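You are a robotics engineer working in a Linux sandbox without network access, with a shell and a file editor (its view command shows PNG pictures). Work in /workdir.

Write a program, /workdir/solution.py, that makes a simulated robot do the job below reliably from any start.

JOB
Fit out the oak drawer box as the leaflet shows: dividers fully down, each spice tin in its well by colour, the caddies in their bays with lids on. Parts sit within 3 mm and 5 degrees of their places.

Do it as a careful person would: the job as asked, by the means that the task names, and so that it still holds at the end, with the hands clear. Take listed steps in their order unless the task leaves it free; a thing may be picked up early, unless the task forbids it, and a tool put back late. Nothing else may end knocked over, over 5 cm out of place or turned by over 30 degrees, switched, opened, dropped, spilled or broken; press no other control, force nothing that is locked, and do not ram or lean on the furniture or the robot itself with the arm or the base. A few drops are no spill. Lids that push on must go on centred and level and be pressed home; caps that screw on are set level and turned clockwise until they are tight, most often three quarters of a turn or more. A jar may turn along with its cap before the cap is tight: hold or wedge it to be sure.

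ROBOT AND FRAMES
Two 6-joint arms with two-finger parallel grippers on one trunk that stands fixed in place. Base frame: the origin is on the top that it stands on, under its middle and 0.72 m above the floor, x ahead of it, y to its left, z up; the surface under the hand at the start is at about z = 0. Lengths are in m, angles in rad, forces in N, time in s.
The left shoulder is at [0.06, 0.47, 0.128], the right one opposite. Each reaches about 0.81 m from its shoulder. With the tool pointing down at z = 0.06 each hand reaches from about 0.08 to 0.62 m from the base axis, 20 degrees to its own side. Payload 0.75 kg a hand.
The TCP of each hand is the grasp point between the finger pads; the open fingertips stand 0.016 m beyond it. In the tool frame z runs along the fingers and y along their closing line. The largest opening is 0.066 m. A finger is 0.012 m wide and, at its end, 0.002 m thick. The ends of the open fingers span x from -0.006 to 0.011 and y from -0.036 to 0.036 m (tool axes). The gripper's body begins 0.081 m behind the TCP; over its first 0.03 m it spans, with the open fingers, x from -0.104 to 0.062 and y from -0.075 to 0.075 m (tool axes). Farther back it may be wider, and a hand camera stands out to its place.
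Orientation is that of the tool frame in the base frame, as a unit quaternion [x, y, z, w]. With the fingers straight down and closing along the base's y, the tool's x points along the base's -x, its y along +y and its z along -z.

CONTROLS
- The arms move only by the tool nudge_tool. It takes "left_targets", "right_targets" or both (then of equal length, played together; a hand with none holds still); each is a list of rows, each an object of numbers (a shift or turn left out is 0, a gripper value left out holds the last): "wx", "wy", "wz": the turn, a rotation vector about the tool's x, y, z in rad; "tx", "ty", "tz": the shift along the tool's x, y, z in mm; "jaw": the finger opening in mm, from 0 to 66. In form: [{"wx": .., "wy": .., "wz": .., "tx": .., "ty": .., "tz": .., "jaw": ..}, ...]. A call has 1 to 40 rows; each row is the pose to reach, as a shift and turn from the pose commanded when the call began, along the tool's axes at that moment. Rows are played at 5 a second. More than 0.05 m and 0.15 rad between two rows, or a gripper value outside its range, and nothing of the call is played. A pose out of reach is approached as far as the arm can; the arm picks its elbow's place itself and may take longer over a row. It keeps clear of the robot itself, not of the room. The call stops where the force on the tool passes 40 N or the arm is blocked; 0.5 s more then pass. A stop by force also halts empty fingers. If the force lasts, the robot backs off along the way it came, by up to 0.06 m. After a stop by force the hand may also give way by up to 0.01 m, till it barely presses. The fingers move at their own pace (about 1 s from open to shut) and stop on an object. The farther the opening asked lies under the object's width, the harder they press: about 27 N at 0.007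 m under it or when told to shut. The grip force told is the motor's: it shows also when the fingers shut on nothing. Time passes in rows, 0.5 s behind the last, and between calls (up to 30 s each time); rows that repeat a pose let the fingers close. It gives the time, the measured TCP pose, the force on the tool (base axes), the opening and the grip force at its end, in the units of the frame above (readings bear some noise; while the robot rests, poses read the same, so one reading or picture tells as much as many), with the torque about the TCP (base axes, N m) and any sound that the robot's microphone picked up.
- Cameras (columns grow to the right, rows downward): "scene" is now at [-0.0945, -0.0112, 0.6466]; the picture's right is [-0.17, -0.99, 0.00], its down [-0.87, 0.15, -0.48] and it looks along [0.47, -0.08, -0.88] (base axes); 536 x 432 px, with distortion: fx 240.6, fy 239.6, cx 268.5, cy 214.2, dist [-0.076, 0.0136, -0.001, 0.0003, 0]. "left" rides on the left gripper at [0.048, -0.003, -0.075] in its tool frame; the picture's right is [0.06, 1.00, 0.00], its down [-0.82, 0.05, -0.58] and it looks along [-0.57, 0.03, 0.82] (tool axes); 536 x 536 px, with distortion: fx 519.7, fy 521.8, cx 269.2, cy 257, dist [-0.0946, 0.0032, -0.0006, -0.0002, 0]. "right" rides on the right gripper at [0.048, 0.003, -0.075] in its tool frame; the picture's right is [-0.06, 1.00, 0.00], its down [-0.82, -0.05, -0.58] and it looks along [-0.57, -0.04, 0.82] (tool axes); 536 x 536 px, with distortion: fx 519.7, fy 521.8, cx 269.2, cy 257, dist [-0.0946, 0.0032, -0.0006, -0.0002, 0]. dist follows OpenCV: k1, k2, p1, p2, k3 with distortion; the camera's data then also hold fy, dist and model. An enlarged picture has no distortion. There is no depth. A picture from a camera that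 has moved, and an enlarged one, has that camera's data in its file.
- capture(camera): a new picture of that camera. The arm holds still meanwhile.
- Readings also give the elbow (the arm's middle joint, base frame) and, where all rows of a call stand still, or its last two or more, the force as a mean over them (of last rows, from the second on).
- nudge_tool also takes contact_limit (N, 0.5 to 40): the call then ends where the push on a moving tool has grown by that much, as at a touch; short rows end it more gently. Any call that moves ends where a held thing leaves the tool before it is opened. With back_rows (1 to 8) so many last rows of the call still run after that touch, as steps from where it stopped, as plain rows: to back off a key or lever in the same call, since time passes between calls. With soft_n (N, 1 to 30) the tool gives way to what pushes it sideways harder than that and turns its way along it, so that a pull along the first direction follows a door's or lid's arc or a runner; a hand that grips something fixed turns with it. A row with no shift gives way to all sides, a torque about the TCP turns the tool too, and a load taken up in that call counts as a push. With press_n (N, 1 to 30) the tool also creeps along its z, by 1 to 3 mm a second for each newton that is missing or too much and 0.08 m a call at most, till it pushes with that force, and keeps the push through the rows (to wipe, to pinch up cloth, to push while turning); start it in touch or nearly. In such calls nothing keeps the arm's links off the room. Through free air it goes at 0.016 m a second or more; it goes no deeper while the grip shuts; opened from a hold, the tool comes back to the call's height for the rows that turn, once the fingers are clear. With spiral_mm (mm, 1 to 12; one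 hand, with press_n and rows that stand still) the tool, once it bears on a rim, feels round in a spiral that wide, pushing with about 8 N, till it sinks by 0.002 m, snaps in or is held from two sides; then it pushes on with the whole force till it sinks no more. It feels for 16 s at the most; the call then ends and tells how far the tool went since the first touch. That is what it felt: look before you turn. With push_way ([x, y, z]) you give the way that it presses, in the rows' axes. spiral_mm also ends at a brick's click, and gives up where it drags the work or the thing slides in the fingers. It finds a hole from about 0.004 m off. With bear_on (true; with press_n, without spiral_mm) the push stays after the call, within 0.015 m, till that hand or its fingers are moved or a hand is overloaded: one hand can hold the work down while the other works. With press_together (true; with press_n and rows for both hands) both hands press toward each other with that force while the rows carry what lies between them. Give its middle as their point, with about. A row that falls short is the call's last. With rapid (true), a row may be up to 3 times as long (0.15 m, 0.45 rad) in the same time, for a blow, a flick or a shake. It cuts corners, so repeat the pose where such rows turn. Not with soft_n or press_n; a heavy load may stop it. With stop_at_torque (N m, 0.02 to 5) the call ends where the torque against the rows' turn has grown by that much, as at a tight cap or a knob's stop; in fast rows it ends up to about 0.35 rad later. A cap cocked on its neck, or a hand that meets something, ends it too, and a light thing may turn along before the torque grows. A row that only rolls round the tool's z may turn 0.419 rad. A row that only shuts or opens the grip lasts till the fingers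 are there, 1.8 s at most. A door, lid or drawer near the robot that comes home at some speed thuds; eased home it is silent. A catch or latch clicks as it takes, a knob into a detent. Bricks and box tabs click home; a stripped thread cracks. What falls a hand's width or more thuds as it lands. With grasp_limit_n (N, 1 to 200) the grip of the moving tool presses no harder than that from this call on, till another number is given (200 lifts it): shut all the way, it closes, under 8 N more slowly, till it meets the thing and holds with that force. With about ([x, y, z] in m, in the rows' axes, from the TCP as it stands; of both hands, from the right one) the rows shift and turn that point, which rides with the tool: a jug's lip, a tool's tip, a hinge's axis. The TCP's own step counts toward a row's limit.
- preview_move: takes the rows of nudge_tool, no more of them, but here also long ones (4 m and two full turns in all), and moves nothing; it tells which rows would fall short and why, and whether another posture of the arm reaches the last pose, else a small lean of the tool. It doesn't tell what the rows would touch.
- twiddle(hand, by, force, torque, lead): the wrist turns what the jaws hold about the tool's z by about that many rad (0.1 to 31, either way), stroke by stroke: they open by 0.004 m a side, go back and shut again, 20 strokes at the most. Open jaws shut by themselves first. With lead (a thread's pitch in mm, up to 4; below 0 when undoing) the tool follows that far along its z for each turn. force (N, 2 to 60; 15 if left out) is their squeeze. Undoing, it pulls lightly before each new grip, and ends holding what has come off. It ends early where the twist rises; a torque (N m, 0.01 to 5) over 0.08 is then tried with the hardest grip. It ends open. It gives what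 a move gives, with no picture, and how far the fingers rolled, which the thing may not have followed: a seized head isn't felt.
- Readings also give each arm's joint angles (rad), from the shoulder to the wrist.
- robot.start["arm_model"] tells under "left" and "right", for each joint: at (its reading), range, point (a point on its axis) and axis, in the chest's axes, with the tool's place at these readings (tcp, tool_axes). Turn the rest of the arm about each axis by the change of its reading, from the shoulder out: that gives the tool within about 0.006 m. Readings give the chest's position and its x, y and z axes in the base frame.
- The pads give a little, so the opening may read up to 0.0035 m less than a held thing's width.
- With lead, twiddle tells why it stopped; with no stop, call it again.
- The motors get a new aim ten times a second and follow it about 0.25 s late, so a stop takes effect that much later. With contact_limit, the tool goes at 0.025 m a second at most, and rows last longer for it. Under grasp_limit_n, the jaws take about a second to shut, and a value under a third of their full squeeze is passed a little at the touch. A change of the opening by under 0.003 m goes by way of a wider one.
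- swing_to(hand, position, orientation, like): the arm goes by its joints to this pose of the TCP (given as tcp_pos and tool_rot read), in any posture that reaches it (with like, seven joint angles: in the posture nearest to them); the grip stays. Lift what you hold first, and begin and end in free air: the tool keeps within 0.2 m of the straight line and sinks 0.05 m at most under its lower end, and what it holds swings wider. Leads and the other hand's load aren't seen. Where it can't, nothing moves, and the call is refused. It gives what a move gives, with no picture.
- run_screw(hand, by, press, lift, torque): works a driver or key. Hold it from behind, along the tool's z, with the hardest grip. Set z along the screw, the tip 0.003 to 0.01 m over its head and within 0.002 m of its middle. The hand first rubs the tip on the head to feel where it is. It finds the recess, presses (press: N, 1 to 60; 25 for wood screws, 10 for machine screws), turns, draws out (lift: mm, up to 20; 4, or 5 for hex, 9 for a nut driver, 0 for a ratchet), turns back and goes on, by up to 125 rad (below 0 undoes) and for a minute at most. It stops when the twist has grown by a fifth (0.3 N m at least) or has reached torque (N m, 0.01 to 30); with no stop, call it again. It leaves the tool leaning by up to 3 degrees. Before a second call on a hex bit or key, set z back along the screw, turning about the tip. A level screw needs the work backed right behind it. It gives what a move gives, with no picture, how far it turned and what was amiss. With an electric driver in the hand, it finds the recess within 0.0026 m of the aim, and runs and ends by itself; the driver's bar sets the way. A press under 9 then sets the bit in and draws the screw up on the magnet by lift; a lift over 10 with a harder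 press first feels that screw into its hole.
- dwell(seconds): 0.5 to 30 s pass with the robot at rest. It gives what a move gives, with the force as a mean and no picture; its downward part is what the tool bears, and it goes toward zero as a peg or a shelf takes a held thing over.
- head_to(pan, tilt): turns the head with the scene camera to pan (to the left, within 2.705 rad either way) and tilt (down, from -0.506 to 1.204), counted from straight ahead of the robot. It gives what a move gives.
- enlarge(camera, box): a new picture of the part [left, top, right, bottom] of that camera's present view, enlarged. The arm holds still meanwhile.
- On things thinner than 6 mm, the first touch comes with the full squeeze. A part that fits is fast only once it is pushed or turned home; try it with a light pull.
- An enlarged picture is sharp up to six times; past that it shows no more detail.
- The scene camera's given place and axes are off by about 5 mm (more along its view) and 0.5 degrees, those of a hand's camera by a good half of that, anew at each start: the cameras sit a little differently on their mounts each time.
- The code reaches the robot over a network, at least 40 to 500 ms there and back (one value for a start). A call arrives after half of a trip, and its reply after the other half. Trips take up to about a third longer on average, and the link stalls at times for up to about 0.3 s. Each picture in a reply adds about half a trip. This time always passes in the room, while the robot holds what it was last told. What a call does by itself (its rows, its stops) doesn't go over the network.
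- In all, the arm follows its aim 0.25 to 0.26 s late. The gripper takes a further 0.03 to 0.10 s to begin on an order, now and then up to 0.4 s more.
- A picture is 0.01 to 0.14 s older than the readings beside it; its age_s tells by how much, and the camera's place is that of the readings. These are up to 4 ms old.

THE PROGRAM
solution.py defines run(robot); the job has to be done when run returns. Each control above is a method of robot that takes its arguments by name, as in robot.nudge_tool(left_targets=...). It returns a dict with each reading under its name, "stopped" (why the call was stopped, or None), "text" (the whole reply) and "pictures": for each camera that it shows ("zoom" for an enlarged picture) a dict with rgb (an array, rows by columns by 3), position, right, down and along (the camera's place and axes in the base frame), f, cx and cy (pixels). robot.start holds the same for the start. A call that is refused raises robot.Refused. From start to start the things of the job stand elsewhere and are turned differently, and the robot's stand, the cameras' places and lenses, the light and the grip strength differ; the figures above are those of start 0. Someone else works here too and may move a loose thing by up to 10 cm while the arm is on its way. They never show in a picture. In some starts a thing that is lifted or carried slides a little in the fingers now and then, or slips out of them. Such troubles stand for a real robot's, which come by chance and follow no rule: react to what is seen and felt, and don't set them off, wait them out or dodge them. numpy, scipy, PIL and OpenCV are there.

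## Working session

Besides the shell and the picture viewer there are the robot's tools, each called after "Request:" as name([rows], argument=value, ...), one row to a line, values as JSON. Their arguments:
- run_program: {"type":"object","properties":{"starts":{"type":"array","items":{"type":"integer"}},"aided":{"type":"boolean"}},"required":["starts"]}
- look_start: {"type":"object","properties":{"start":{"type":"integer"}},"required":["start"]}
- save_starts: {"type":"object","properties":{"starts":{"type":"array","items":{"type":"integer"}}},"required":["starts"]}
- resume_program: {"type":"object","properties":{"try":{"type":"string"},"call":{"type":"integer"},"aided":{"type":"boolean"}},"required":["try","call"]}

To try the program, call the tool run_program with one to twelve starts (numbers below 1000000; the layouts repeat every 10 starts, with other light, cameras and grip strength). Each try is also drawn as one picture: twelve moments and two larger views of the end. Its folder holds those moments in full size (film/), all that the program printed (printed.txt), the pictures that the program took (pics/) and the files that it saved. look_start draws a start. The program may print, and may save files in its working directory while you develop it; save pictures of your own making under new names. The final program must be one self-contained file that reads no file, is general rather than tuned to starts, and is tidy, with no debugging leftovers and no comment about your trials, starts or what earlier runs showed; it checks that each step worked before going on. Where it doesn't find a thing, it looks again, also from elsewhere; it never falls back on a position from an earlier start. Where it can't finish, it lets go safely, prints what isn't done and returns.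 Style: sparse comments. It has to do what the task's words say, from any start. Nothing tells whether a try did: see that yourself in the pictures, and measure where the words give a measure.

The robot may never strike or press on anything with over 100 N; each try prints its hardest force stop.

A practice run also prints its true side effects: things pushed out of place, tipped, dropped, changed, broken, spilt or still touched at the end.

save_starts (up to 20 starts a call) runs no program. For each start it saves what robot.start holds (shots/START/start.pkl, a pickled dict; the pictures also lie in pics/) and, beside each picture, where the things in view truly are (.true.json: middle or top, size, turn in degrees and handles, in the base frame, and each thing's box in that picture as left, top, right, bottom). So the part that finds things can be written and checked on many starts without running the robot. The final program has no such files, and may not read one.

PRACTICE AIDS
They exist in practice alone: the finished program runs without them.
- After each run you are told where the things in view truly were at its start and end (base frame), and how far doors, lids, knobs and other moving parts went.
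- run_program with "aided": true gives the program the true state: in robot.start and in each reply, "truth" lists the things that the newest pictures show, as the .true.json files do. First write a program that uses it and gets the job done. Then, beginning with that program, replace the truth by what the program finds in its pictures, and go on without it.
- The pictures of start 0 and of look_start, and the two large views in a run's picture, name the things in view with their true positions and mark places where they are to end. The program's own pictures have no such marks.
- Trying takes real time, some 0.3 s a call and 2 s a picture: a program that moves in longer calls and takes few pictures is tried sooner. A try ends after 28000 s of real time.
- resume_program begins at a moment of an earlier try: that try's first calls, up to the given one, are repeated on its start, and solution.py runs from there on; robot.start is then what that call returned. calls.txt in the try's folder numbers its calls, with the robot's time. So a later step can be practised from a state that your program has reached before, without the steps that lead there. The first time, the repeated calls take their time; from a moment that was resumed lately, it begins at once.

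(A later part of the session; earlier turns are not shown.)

View /workdir/tmp/a.png

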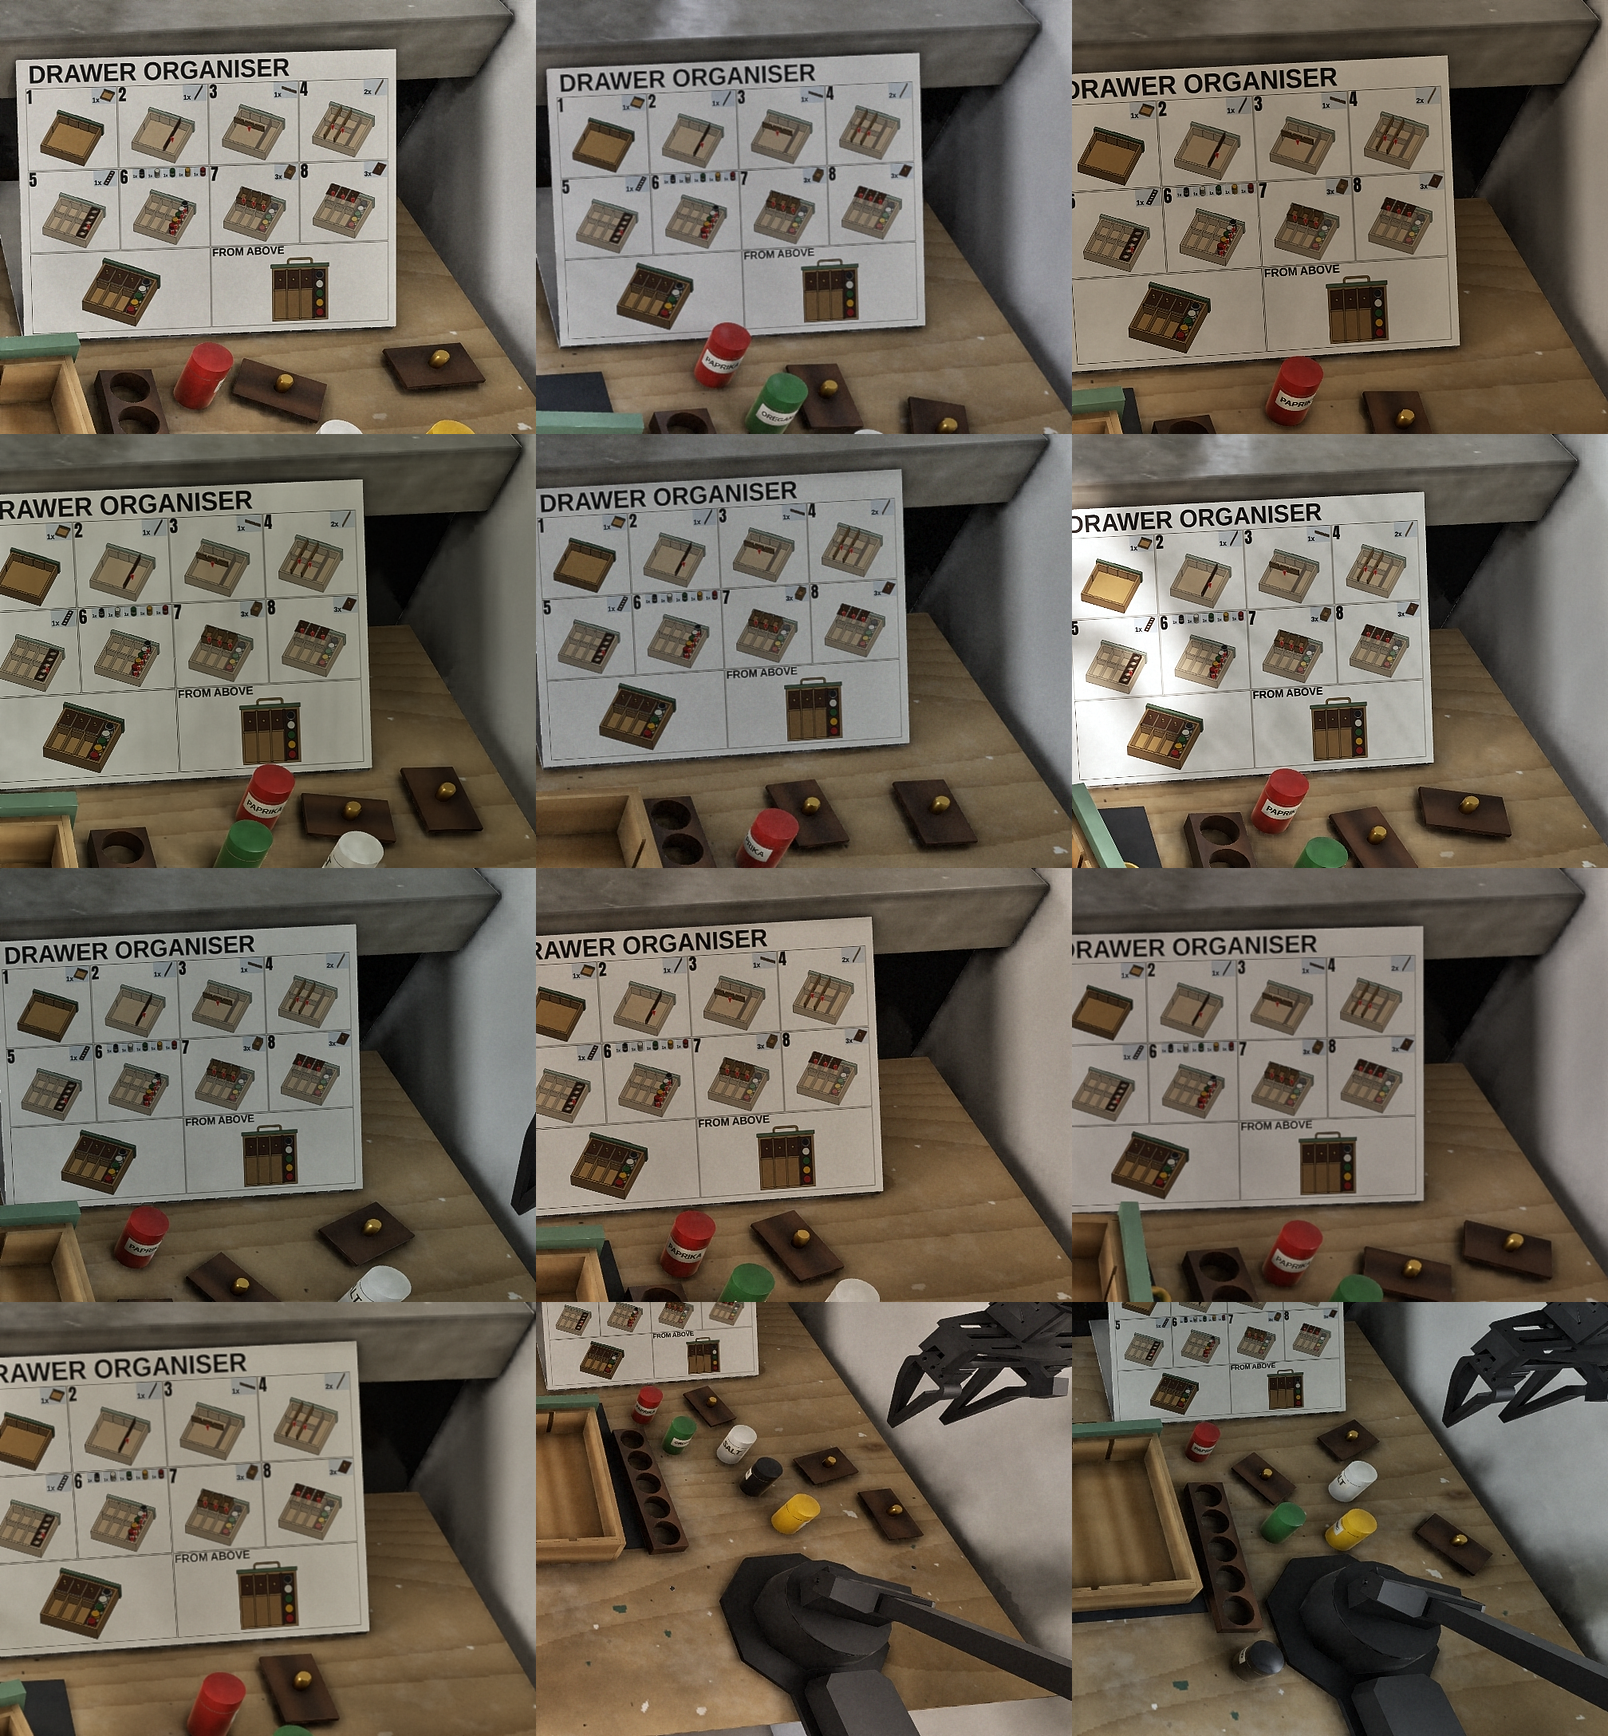

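```bash
cd /workdir && ls && ls src tmp runs && cat src/a_geom.py
```

```text
dev.py
mont.py
pics
runs
shots
solution.py
src
start0
tmp
runs:
002_start1
003_start4
004_start0
005_start16
005_start2
005_start5
006_start4
007_start20
007_start21
007_start22
007_start23
007_start24
007_start25
007_start26
007_start27
007_start28
007_start29

src:
a_geom.py
b_vision.py

tmp:
M.pkl
a.png
b.png
collect.py
fric.py
kin.pkl
models0.py
sc0.png
sc1.png
sc2.png
surv.py
t1.py
t10.py
t2.py
t3.py
t4.py
t5.py
t6.py
t7.py
t8.py
t9.py
import math

import cv2
import numpy as np
from scipy.spatial import ConvexHull

MM = 0.001
DEG = math.pi / 180


# ---------------------------------------------------------------- poses

def rot(v):
    return cv2.Rodrigues(np.asarray(v, float))[0]


def rotvec(R):
    w = np.array([R[2, 1] - R[1, 2], R[0, 2] - R[2, 0], R[1, 0] - R[0, 1]]) / 2
    s, c = np.linalg.norm(w), (R[0, 0] + R[1, 1] + R[2, 2] - 1) / 2
    if c < -0.9:
        return cv2.Rodrigues(np.ascontiguousarray(R[:3, :3]))[0].ravel()
    return w if s < 1e-12 else w * math.atan2(s, c) / s


def pose(p=(0, 0, 0), R=None):
    T = np.eye(4)
    T[:3, 3] = p
    if R is not None:
        T[:3, :3] = R
    return T


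def shift(x=0.0, y=0.0, z=0.0):
    return pose((x, y, z))


def turn(axis, a):
    i, j = (axis + 1) % 3, (axis + 2) % 3
    T = np.eye(4)
    T[i, i] = T[j, j] = math.cos(a)
    T[j, i] = math.sin(a)
    T[i, j] = -T[j, i]
    return T


def rx(a):
    return turn(0, a)


def ry(a):
    return turn(1, a)


def rz(a):
    return turn(2, a)


def inv(T):
    return pose(-T[:3, :3].T @ T[:3, 3], T[:3, :3].T)


def apply(T, P):
    return np.asarray(P) @ T[:3, :3].T + T[:3, 3]


def moved(T, d):
    """T shifted by d[:3] and turned about its own origin by d[3:], both in its parent's axes."""
    return pose(T[:3, 3] + d[:3], rot(d[3:]) @ T[:3, :3])


def gap(A, B):
    """The d for which moved(B, d) is A."""
    return np.r_[A[:3, 3] - B[:3, 3], rotvec(A[:3, :3] @ B[:3, :3].T)]


def apart(A, B):
    d = gap(A, B)
    return np.linalg.norm(d[:3]), np.linalg.norm(d[3:])


def yaw_of(T):
    return math.atan2(T[1, 0] - T[0, 1], T[0, 0] + T[1, 1])


def wrap(a, period=2 * math.pi):
    return (a + period / 2) % period - period / 2


def from_quat(q):
    q = np.asarray(q, float) / np.linalg.norm(q)
    s = np.linalg.norm(q[:3])
    return rot(q[:3] / max(s, 1e-12) * 2 * math.atan2(s, q[3]))


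def to_quat(T):
    v = rotvec(T[:3, :3])
    a = np.linalg.norm(v)
    return [float(x) for x in np.r_[v / max(a, 1e-12) * math.sin(a / 2), math.cos(a / 2)]]


# ---------------------------------------------------------------- arm kinematics

UPPER, UPPER_LEAN, FORE, HAND = 0.30585, 0.19595, 0.3, 0.1998
Q_LOW = np.array([-3.05, -1.81, 0.30, -3.05, 0.0, -3.05])
Q_HIGH = np.array([3.05, 1.22, 3.10, 3.05, 2.19, 3.05])
SHOULDER = {"left": np.array([0.06, 0.47, 0.128]), "right": np.array([0.06, -0.47, 0.128])}


def links(side, q):
    """Frames at the shoulder, elbow, wrist (before and after its bend) and TCP."""
    a = pose(SHOULDER[side]) @ rz(q[0]) @ ry(q[1] + UPPER_LEAN)
    b = a @ shift(z=UPPER) @ ry(q[2] - UPPER_LEAN)
    c = b @ shift(z=FORE) @ rz(q[3])
    d = c @ ry(q[4])
    return a, b, c, d, d @ shift(z=HAND) @ rz(q[5])


def forward(side, q):
    return links(side, q)[-1]


def jacobian(side, q):
    a, b, c, d, e = links(side, q)
    axes = np.array([(0, 0, 1), a[:3, 1], b[:3, 1], c[:3, 2], c[:3, 1], d[:3, 2]])
    at = np.array([T[:3, 3] for T in (a, a, b, c, c, c)])
    return np.r_[np.cross(axes, e[:3, 3] - at).T, axes.T]


def inverse(side, T):
    """Joint angles (elbow up) for a TCP pose, or None if it is out of reach."""
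    w = T[:3, 3] - HAND * T[:3, 2] - SHOULDER[side]
    r = math.hypot(w[0], w[1])
    c = (r * r + w[2] ** 2 - UPPER ** 2 - FORE ** 2) / (2 * UPPER * FORE)
    if abs(c) >= 1:
        return None
    bend = math.acos(c)
    lean = math.atan2(r, w[2]) - math.atan2(FORE * math.sin(bend), UPPER + FORE * c)
    waist = math.atan2(w[1], w[0])
    R = (rz(waist) @ ry(lean + bend))[:3, :3].T @ T[:3, :3]
    return np.array([waist, lean - UPPER_LEAN, bend + UPPER_LEAN, math.atan2(R[1, 2], R[0, 2]),
                     math.acos(min(1.0, max(-1.0, R[2, 2]))), math.atan2(R[2, 1], -R[2, 0])])
```

```bash
cd /workdir && cat src/b_vision.py
```

```text
# ---------------------------------------------------------------- pictures and shapes

class Picture:
    def __init__(self, data):
        self.rgb = np.ascontiguousarray(data["rgb"], np.uint8)
        self.height, self.width = self.rgb.shape[:2]
        u, _, v = np.linalg.svd(np.c_[data["right"], data["down"], data["along"]])
        self.cam = pose(data["position"], u @ v)
        self.focal = np.array([data["f"], data.get("fy", data["f"])], float)
        self.centre = np.array([data["cx"], data["cy"]], float) - PIXEL_ORIGIN
        self.dist = np.asarray(data.get("dist", np.zeros(5)), float)
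        self.log = np.log(cv2.GaussianBlur(self.rgb.astype(np.float32), (0, 0), 0.7) + 14)

    def project(self, P):
        """Pixels of points in the camera's frame; points it cannot see land far outside."""
        z = np.maximum(P[..., 2], 1e-3)
        x, y = P[..., 0] / z, P[..., 1] / z
        if self.dist.any():
            k1, k2, p1, p2, _ = self.dist
            x, y = np.clip(x, -9, 9), np.clip(y, -9, 9)
            r = np.minimum(x * x + y * y, 3.0)
            k = 1 + r * (k1 + k2 * r)
            x, y = x * k + 2 * p1 * x * y + p2 * (r + 2 * x * x), y * k + p1 * (r + 2 * y * y) + 2 * p2 * x * y
        return np.stack([x, y], -1) * self.focal + self.centre

    def rays(self, uv):
        K = np.array([[self.focal[0], 0, self.centre[0]], [0, self.focal[1], self.centre[1]], [0, 0, 1]])
        xy = cv2.undistortPoints(np.asarray(uv, float).reshape(-1, 1, 2), K, self.dist)[:, 0]
        return np.c_[xy, np.ones(len(xy))]

    def inside(self, uv, margin=4):
        return ((uv[..., 0] > margin) & (uv[..., 0] < self.width - 1 - margin)
                & (uv[..., 1] > margin) & (uv[..., 1] < self.height - 1 - margin))


PIXEL_ORIGIN = 0.5


def sample(image, uv):
    uv = np.asarray(uv, np.float32)
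    flat = uv.reshape(-1, 2)
    grid = np.zeros((-(-len(flat) // 1000) * 1000 or 1000, 2), np.float32)
    grid[:len(flat)] = np.clip(flat, -1e4, 1e4)
    out = cv2.remap(image, grid.reshape(-1, 1000, 2), None, cv2.INTER_LINEAR, borderMode=cv2.BORDER_REPLICATE)
    return out.reshape((-1,) + image.shape[2:])[:len(flat)].reshape(uv.shape[:-1] + image.shape[2:])


class Shape:
    """Solid blocks, wedges and upright rods, and the edges that a camera sees on them. Built in mm."""

    def __init__(self):
        self.blocks, self.wedges, self.rods, self.holes = [], [], [], []
        self.lines, self.rings = [], []
        self._dense = None

    def block(self, x, y, z, edges=False):
        self.blocks.append(np.array([sorted(x), sorted(y), sorted(z)], float).T * MM)
        if edges:
            self.frame(x, y, z[0]).frame(x, y, z[1]).posts(x, y, z)
        return self

    def wedge(self, corners):
        self.wedges.append(np.unique(ConvexHull(np.array(corners, float) * MM).equations.round(6), axis=0))
        return self

    def rod(self, r, z):
        self.rods.append(np.array([r, z[0], z[1]]) * MM)
        return self

    def hole(self, y, r):
        self.holes.append(np.array([y, r]) * MM)
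        return self

    def path(self, *points):
        P = np.array(points, float) * MM
        self.lines += list(zip(P, P[1:]))
        return self

    def frame(self, x, y, z):
        return self.path(*[(x[i], y[j], z) for i, j in ((0, 0), (1, 0), (1, 1), (0, 1), (0, 0))])

    def posts(self, xs, ys, z):
        for x in xs:
            for y in ys:
                self.path((x, y, z[0]), (x, y, z[1]))
        return self

    def ring(self, r, z, y=0.0):
        self.rings.append(np.array([r, y, z]) * MM)
        return self

    def edges(self, eye):
        """Points about 1 mm apart on all edges, their directions, and their edge number plus fraction."""
        if self._dense is None:
            parts = [self._line(a, b) for a, b in self.lines]
            for r, y, z in self.rings:
                t = np.arange(0.5, round(2 * math.pi * r / MM)) / round(2 * math.pi * r / MM)
                c, s = np.cos(2 * math.pi * t), np.sin(2 * math.pi * t)
                parts.append(np.c_[r * c, y + r * s, z + 0 * t, -s, c, 0 * t, t])
            self._dense = parts
        parts = list(self._dense)
        for r, z0, z1 in self.rods:
            spread = math.acos(min(1.0, r / max(math.hypot(eye[0], eye[1]), 1e-9)))
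            for a in math.atan2(eye[1], eye[0]) + np.array([-spread, spread]):
                x, y = r * math.cos(a), r * math.sin(a)
                parts.append(self._line(np.array([x, y, z0]), np.array([x, y, z1])))
        E = np.concatenate(parts)
        return E[:, :3], E[:, 3:6], E[:, 6] + np.repeat(np.arange(len(parts)), [len(p) for p in parts])

    @staticmethod
    def _line(a, b):
        length = np.linalg.norm(b - a)
        n = max(1, round(length / MM))
        t = np.arange(0.5, n) / n
        return np.c_[a + t[:, None] * (b - a), np.tile((b - a) / length, (n, 1)), t]

    def hides(self, eye, P, grow=-0.15 * MM):
        """Which of the sight lines from eye to the points pass through the solid."""
        d = P - eye
        d = np.where(np.abs(d) < 1e-9, 1e-9, d)
        hidden = np.zeros(len(P), bool)
        for lo, hi in self.blocks:
            a, b = (lo - grow - eye) / d, (hi + grow - eye) / d
            t0, t1 = np.maximum(np.minimum(a, b).max(1), 0), np.minimum(np.maximum(a, b).min(1), 1)
            hit = t0 < t1
            for y, r in self.holes:
                ends = [np.hypot(eye[0] + t * d[:, 0], eye[1] + t * d[:, 1] - y) for t in (t0, t1)]
                hit &= np.maximum(*ends) > r - grow
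            hidden |= hit
        for planes in self.wedges:
            rate = d @ planes[:, :3].T + 1e-12
            t = (grow - planes[:, 3] - planes[:, :3] @ eye) / rate
            hidden |= np.where(rate < 0, t, 0).max(1, initial=0) < np.where(rate > 0, t, 1).min(1, initial=1)
        for r, z0, z1 in self.rods:
            a, b = (z0 - grow - eye[2]) / d[:, 2], (z1 + grow - eye[2]) / d[:, 2]
            t0, t1 = np.maximum(np.minimum(a, b), 0), np.minimum(np.maximum(a, b), 1)
            t = np.clip(-(d[:, :2] @ eye[:2]) / (d[:, :2] ** 2).sum(1), t0, t1)
            hidden |= (t0 < t1) & (np.hypot(eye[0] + t * d[:, 0], eye[1] + t * d[:, 1]) < r + grow)
        return hidden

    def distance(self, P):
        """Distance of points from the solid, below zero inside it."""
        out = np.full(len(P), 9.0)
        for lo, hi in self.blocks:
            e = np.maximum(lo - P, P - hi)
            d = np.linalg.norm(np.maximum(e, 0), axis=1) + np.minimum(e.max(1), 0)
            for y, r in self.holes:
                d = np.maximum(d, r - np.hypot(P[:, 0], P[:, 1] - y))
            out = np.minimum(out, d)
        for planes in self.wedges:
            out = np.minimum(out, (P @ planes[:, :3].T + planes[:, 3]).max(1))
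        for r, z0, z1 in self.rods:
            e = np.c_[np.hypot(P[:, 0], P[:, 1]) - r, np.maximum(z0 - P[:, 2], P[:, 2] - z1)]
            out = np.minimum(out, np.linalg.norm(np.maximum(e, 0), axis=1) + np.minimum(e.max(1), 0))
        return out


def unhidden(P, solids):
    """Which points of the camera's frame lie behind none of the (shape, pose, growth) solids."""
    free = np.ones(len(P), bool)
    for shape, T, grow in solids:
        back = inv(T)
        free[free] = ~shape.hides(back[:3, 3], apply(back, P[free]), grow)
    return free


def visible_edges(picture, shape, T, solids, spacing):
    """Edge points of a shape at pose T in the camera's frame, about `spacing` pixels apart."""
    P, along, tag = shape.edges(inv(T)[:3, 3])
    C = apply(T, P)
    uv = picture.project(C)
    keep = np.flatnonzero(picture.inside(uv) & (C[:, 2] > 0.02))
    step = picture.project(apply(T, P[keep] + along[keep] * MM)) - uv[keep]
    length = np.maximum(np.linalg.norm(step, axis=1), 1e-9)
    pick = np.flatnonzero(np.diff(np.floor(np.cumsum(length) / spacing + 0.5), prepend=0) > 0)
    pick = pick[unhidden(C[keep[pick]], solids)]
    return P[keep[pick]], uv[keep[pick]], step[pick] / length[pick, None], tag[keep[pick]]


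def edge_table(picture, uv, tangent, reach):
    """For each point and each pixel across its edge: where the nearest picture edge is, and how plain."""
    normal = np.c_[-tangent[:, 1], tangent[:, 0]]
    s = np.arange(-reach - 3, reach + 4)
    line = uv[:, None] + normal[:, None] * s[None, :, None]
    strips = [sample(picture.log, line + tangent[:, None] * k) for k in (-4.5, -2.7, -0.9, 0.9, 2.7, 4.5)]
    a, b = [(p[:, 2:] - p[:, :-2]) / 3 for p in (sum(strips[:3]), sum(strips[3:]))]
    a, b = [g + 1.5 * (g - g.mean(-1, keepdims=True)) for g in (a, b)]
    g = np.sqrt(np.maximum((a * b).mean(-1), 0)) * picture.inside(line[:, 1:-1], 2)
    left, mid, right = g[:, :-2], g[:, 1:-1], g[:, 2:]
    floor = max(0.012, 2.0 * float(np.median(np.sqrt(((a - b) ** 2).mean(-1)))) / 2)
    nearby = cv2.dilate(mid, np.ones((1, 7), np.uint8))
    peak = (mid > left) & (mid >= right) & (mid > floor) & (mid > 0.35 * nearby)
    at = s[2:-2] + 0.5 * (left - right) / np.minimum(left - 2 * mid + right, -1e-9)
    plain = np.where(peak, (mid - floor) / (mid - floor + 0.05), 0)
    n = peak.shape[1]
    index = np.arange(n)
    before = np.maximum.accumulate(np.where(peak, index, -9 * n), 1)
    after = np.minimum.accumulate(np.where(peak, index, 9 * n)[:, ::-1], 1)[:, ::-1]
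    rows = np.arange(len(uv))[:, None]
    pull = [plain[rows, np.clip(k, 0, n - 1)] * (np.abs(k) < n) / (1.0 + (index - k) ** 2) for k in (before, after)]
    near = np.clip(np.where(pull[0] >= pull[1], before, after), 0, n - 1)
    return normal, np.where(peak, at, 0)[rows, near], plain[rows, near]


class Unknown:
    """A pose with a Gaussian prior on the d of moved(): six deviations or a covariance."""

    def __init__(self, T, spread):
        self.T = T
        spread = np.asarray(spread, float)
        w, V = np.linalg.eigh(spread if spread.ndim == 2 else np.diag(spread ** 2))
        self.root = V[:, w > 1e-13] * np.sqrt(w[w > 1e-13])


class Fit:
    """Finds the unknown poses that lay the shapes' edges on the pictures' edges.

    views holds (picture, layout); layout(poses) gives for every solid in the picture
    (name, shape, pose in the camera's frame, growth). Solids without a name only hide others.
    """

    POINT_WEIGHT = 0.5

    def __init__(self, unknowns, views):
        self.unknowns, self.views = unknowns, views
        ends = np.cumsum([0] + [x.root.shape[1] for x in unknowns.values()])
        self.span = {k: slice(a, b) for k, a, b in zip(unknowns, ends, ends[1:])}
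        self.size = ends[-1]
        self.rng = np.random.default_rng(0)

    def at(self, u):
        return {k: moved(x.T, x.root @ u[self.span[k]]) for k, x in self.unknowns.items()}

    def linearise(self, u, spacing, reach=None):
        """Edge points at u, how they move across their edges with u, and the picture edges near them."""
        step = 1e-3
        states = [self.at(u)] + [self.at(u + step * e) for e in np.eye(self.size)]
        groups = []
        for number, (picture, layout) in enumerate(self.views):
            layouts = [layout(s) for s in states]
            solids = [item[1:] for item in layouts[0]]
            found = []
            for i, (name, shape, T, _) in enumerate(layouts[0]):
                if name is None or all(np.array_equal(other[i][2], T) for other in layouts[1:]):
                    continue
                P, uv, tangent, tag = visible_edges(picture, shape, T, solids, spacing)
                if len(P):
                    flow = np.stack([picture.project(apply(other[i][2], P)) - uv for other in layouts[1:]], 1)
                    J = (flow[..., 1] * tangent[:, :1] - flow[..., 0] * tangent[:, 1:]) / step
                    found.append((uv, tangent, J, np.full(len(P), name, object), tag, np.full(len(P), number)))
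            if found:
                groups.append((picture, [np.concatenate(x) for x in zip(*found)]))
        if not groups:
            return False
        self.uv, _, self.J, self.names, self.tags, self.view = [
            np.concatenate(x) for x in zip(*[g[1] for g in groups])]
        self.reach = reach or int(np.clip(3 * np.percentile(np.linalg.norm(self.J, axis=1), 90), 8, 110))
        self.normal, self.edge_at, self.plain = [
            np.concatenate(x) for x in zip(*[edge_table(p, g[0], g[1], self.reach) for p, g in groups])]
        self.origin = u
        return True

    def match(self, U, width):
        d = (U - self.origin) @ self.J.T
        k = np.clip(np.rint(d).astype(int) + self.reach + 1, 0, self.edge_at.shape[1] - 1)
        k += np.arange(len(self.J)) * self.edge_at.shape[1]
        miss = self.edge_at.ravel()[k] - d
        return miss, self.plain.ravel()[k], 1 / (1 + (miss / width) ** 2)

    def descend(self, U, widths):
        pairs = (self.J[:, :, None] * self.J[:, None, :]).reshape(len(self.J), -1)
        for width in widths:
            miss, plain, close = self.match(U, width)
            w = 2 * self.POINT_WEIGHT * plain * close ** 2 / width ** 2
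            self.curvature = (w @ pairs).reshape(-1, self.size, self.size) + np.eye(self.size)
            U = U + np.linalg.solve(self.curvature, ((w * miss) @ self.J - U)[..., None])[..., 0]
        _, plain, close = self.match(U, widths[-1])
        return U, self.POINT_WEIGHT * (plain * close).sum(1) - 0.5 * (U ** 2).sum(1)

    def search(self, around, scatter, count, keep):
        """The best distinct minima that are found from many random beginnings."""
        if not self.linearise(around, 12):
            return []
        U = around + self.rng.normal(size=(count * 8, self.size)) * scatter * self.rng.uniform(0.3, 1.3, (count * 8, 1))
        wide = max(2.5, self.reach / 12)
        _, plain, close = self.match(U, wide)
        U = np.r_[around[None], U[np.argsort(-(plain * close).sum(1))[:count]]]
        U, score = self.descend(U, np.geomspace(1.5 * wide, 1.5, 8))
        best = []
        for u in U[np.argsort(-score)]:
            if all(np.percentile(np.abs(self.J @ (u - b)), 95) > 3 for b in best):
                best.append(u)
                if len(best) == keep:
                    break
        return best

    def polish(self, u, widths):
        if not self.linearise(u, 8, 8):
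            return u, -np.inf
        U, score = self.descend(u[None], widths)
        return U[0], score[0]

    def solve(self, effort=1):
        """Sets poses, covariance and per-point agreement; False if nothing is in view."""
        seeds = [np.zeros(self.size)]
        if effort:
            seeds = self.search(seeds[0], 1.0, 60 * effort, 3)
        if effort > 1:
            seeds = [v for u in seeds for v in self.search(u, 0.5, 60, 2)]
        if not seeds:
            return False
        u = max((self.polish(u, (3, 2, 1.5, 1.2)) for u in seeds), key=lambda x: x[1])[0]
        self.u, self.score = self.polish(u, (1.5, 1.2, 1.0, 1.0))
        if not np.isfinite(self.score):
            return False
        self.poses = self.at(self.u)
        cov = np.linalg.inv(self.curvature[0])
        self.cov = {k: x.root @ cov[self.span[k], self.span[k]] @ x.root.T for k, x in self.unknowns.items()}
        miss, plain, _ = self.match(self.u[None], 1.0)
        self.miss, self.agrees = miss[0], (np.abs(miss[0]) < 1.6) & (plain[0] > 0.1)
        return True

    def support(self, name=None, view=None):
        """How many edge points should show, and the share of them that do."""
        pick = np.ones(len(self.J), bool)
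        if name is not None:
            pick &= self.names == name
        if view is not None:
            pick &= self.view == view
        return int(pick.sum()), float(self.agrees[pick].mean()) if pick.any() else 0.0
```

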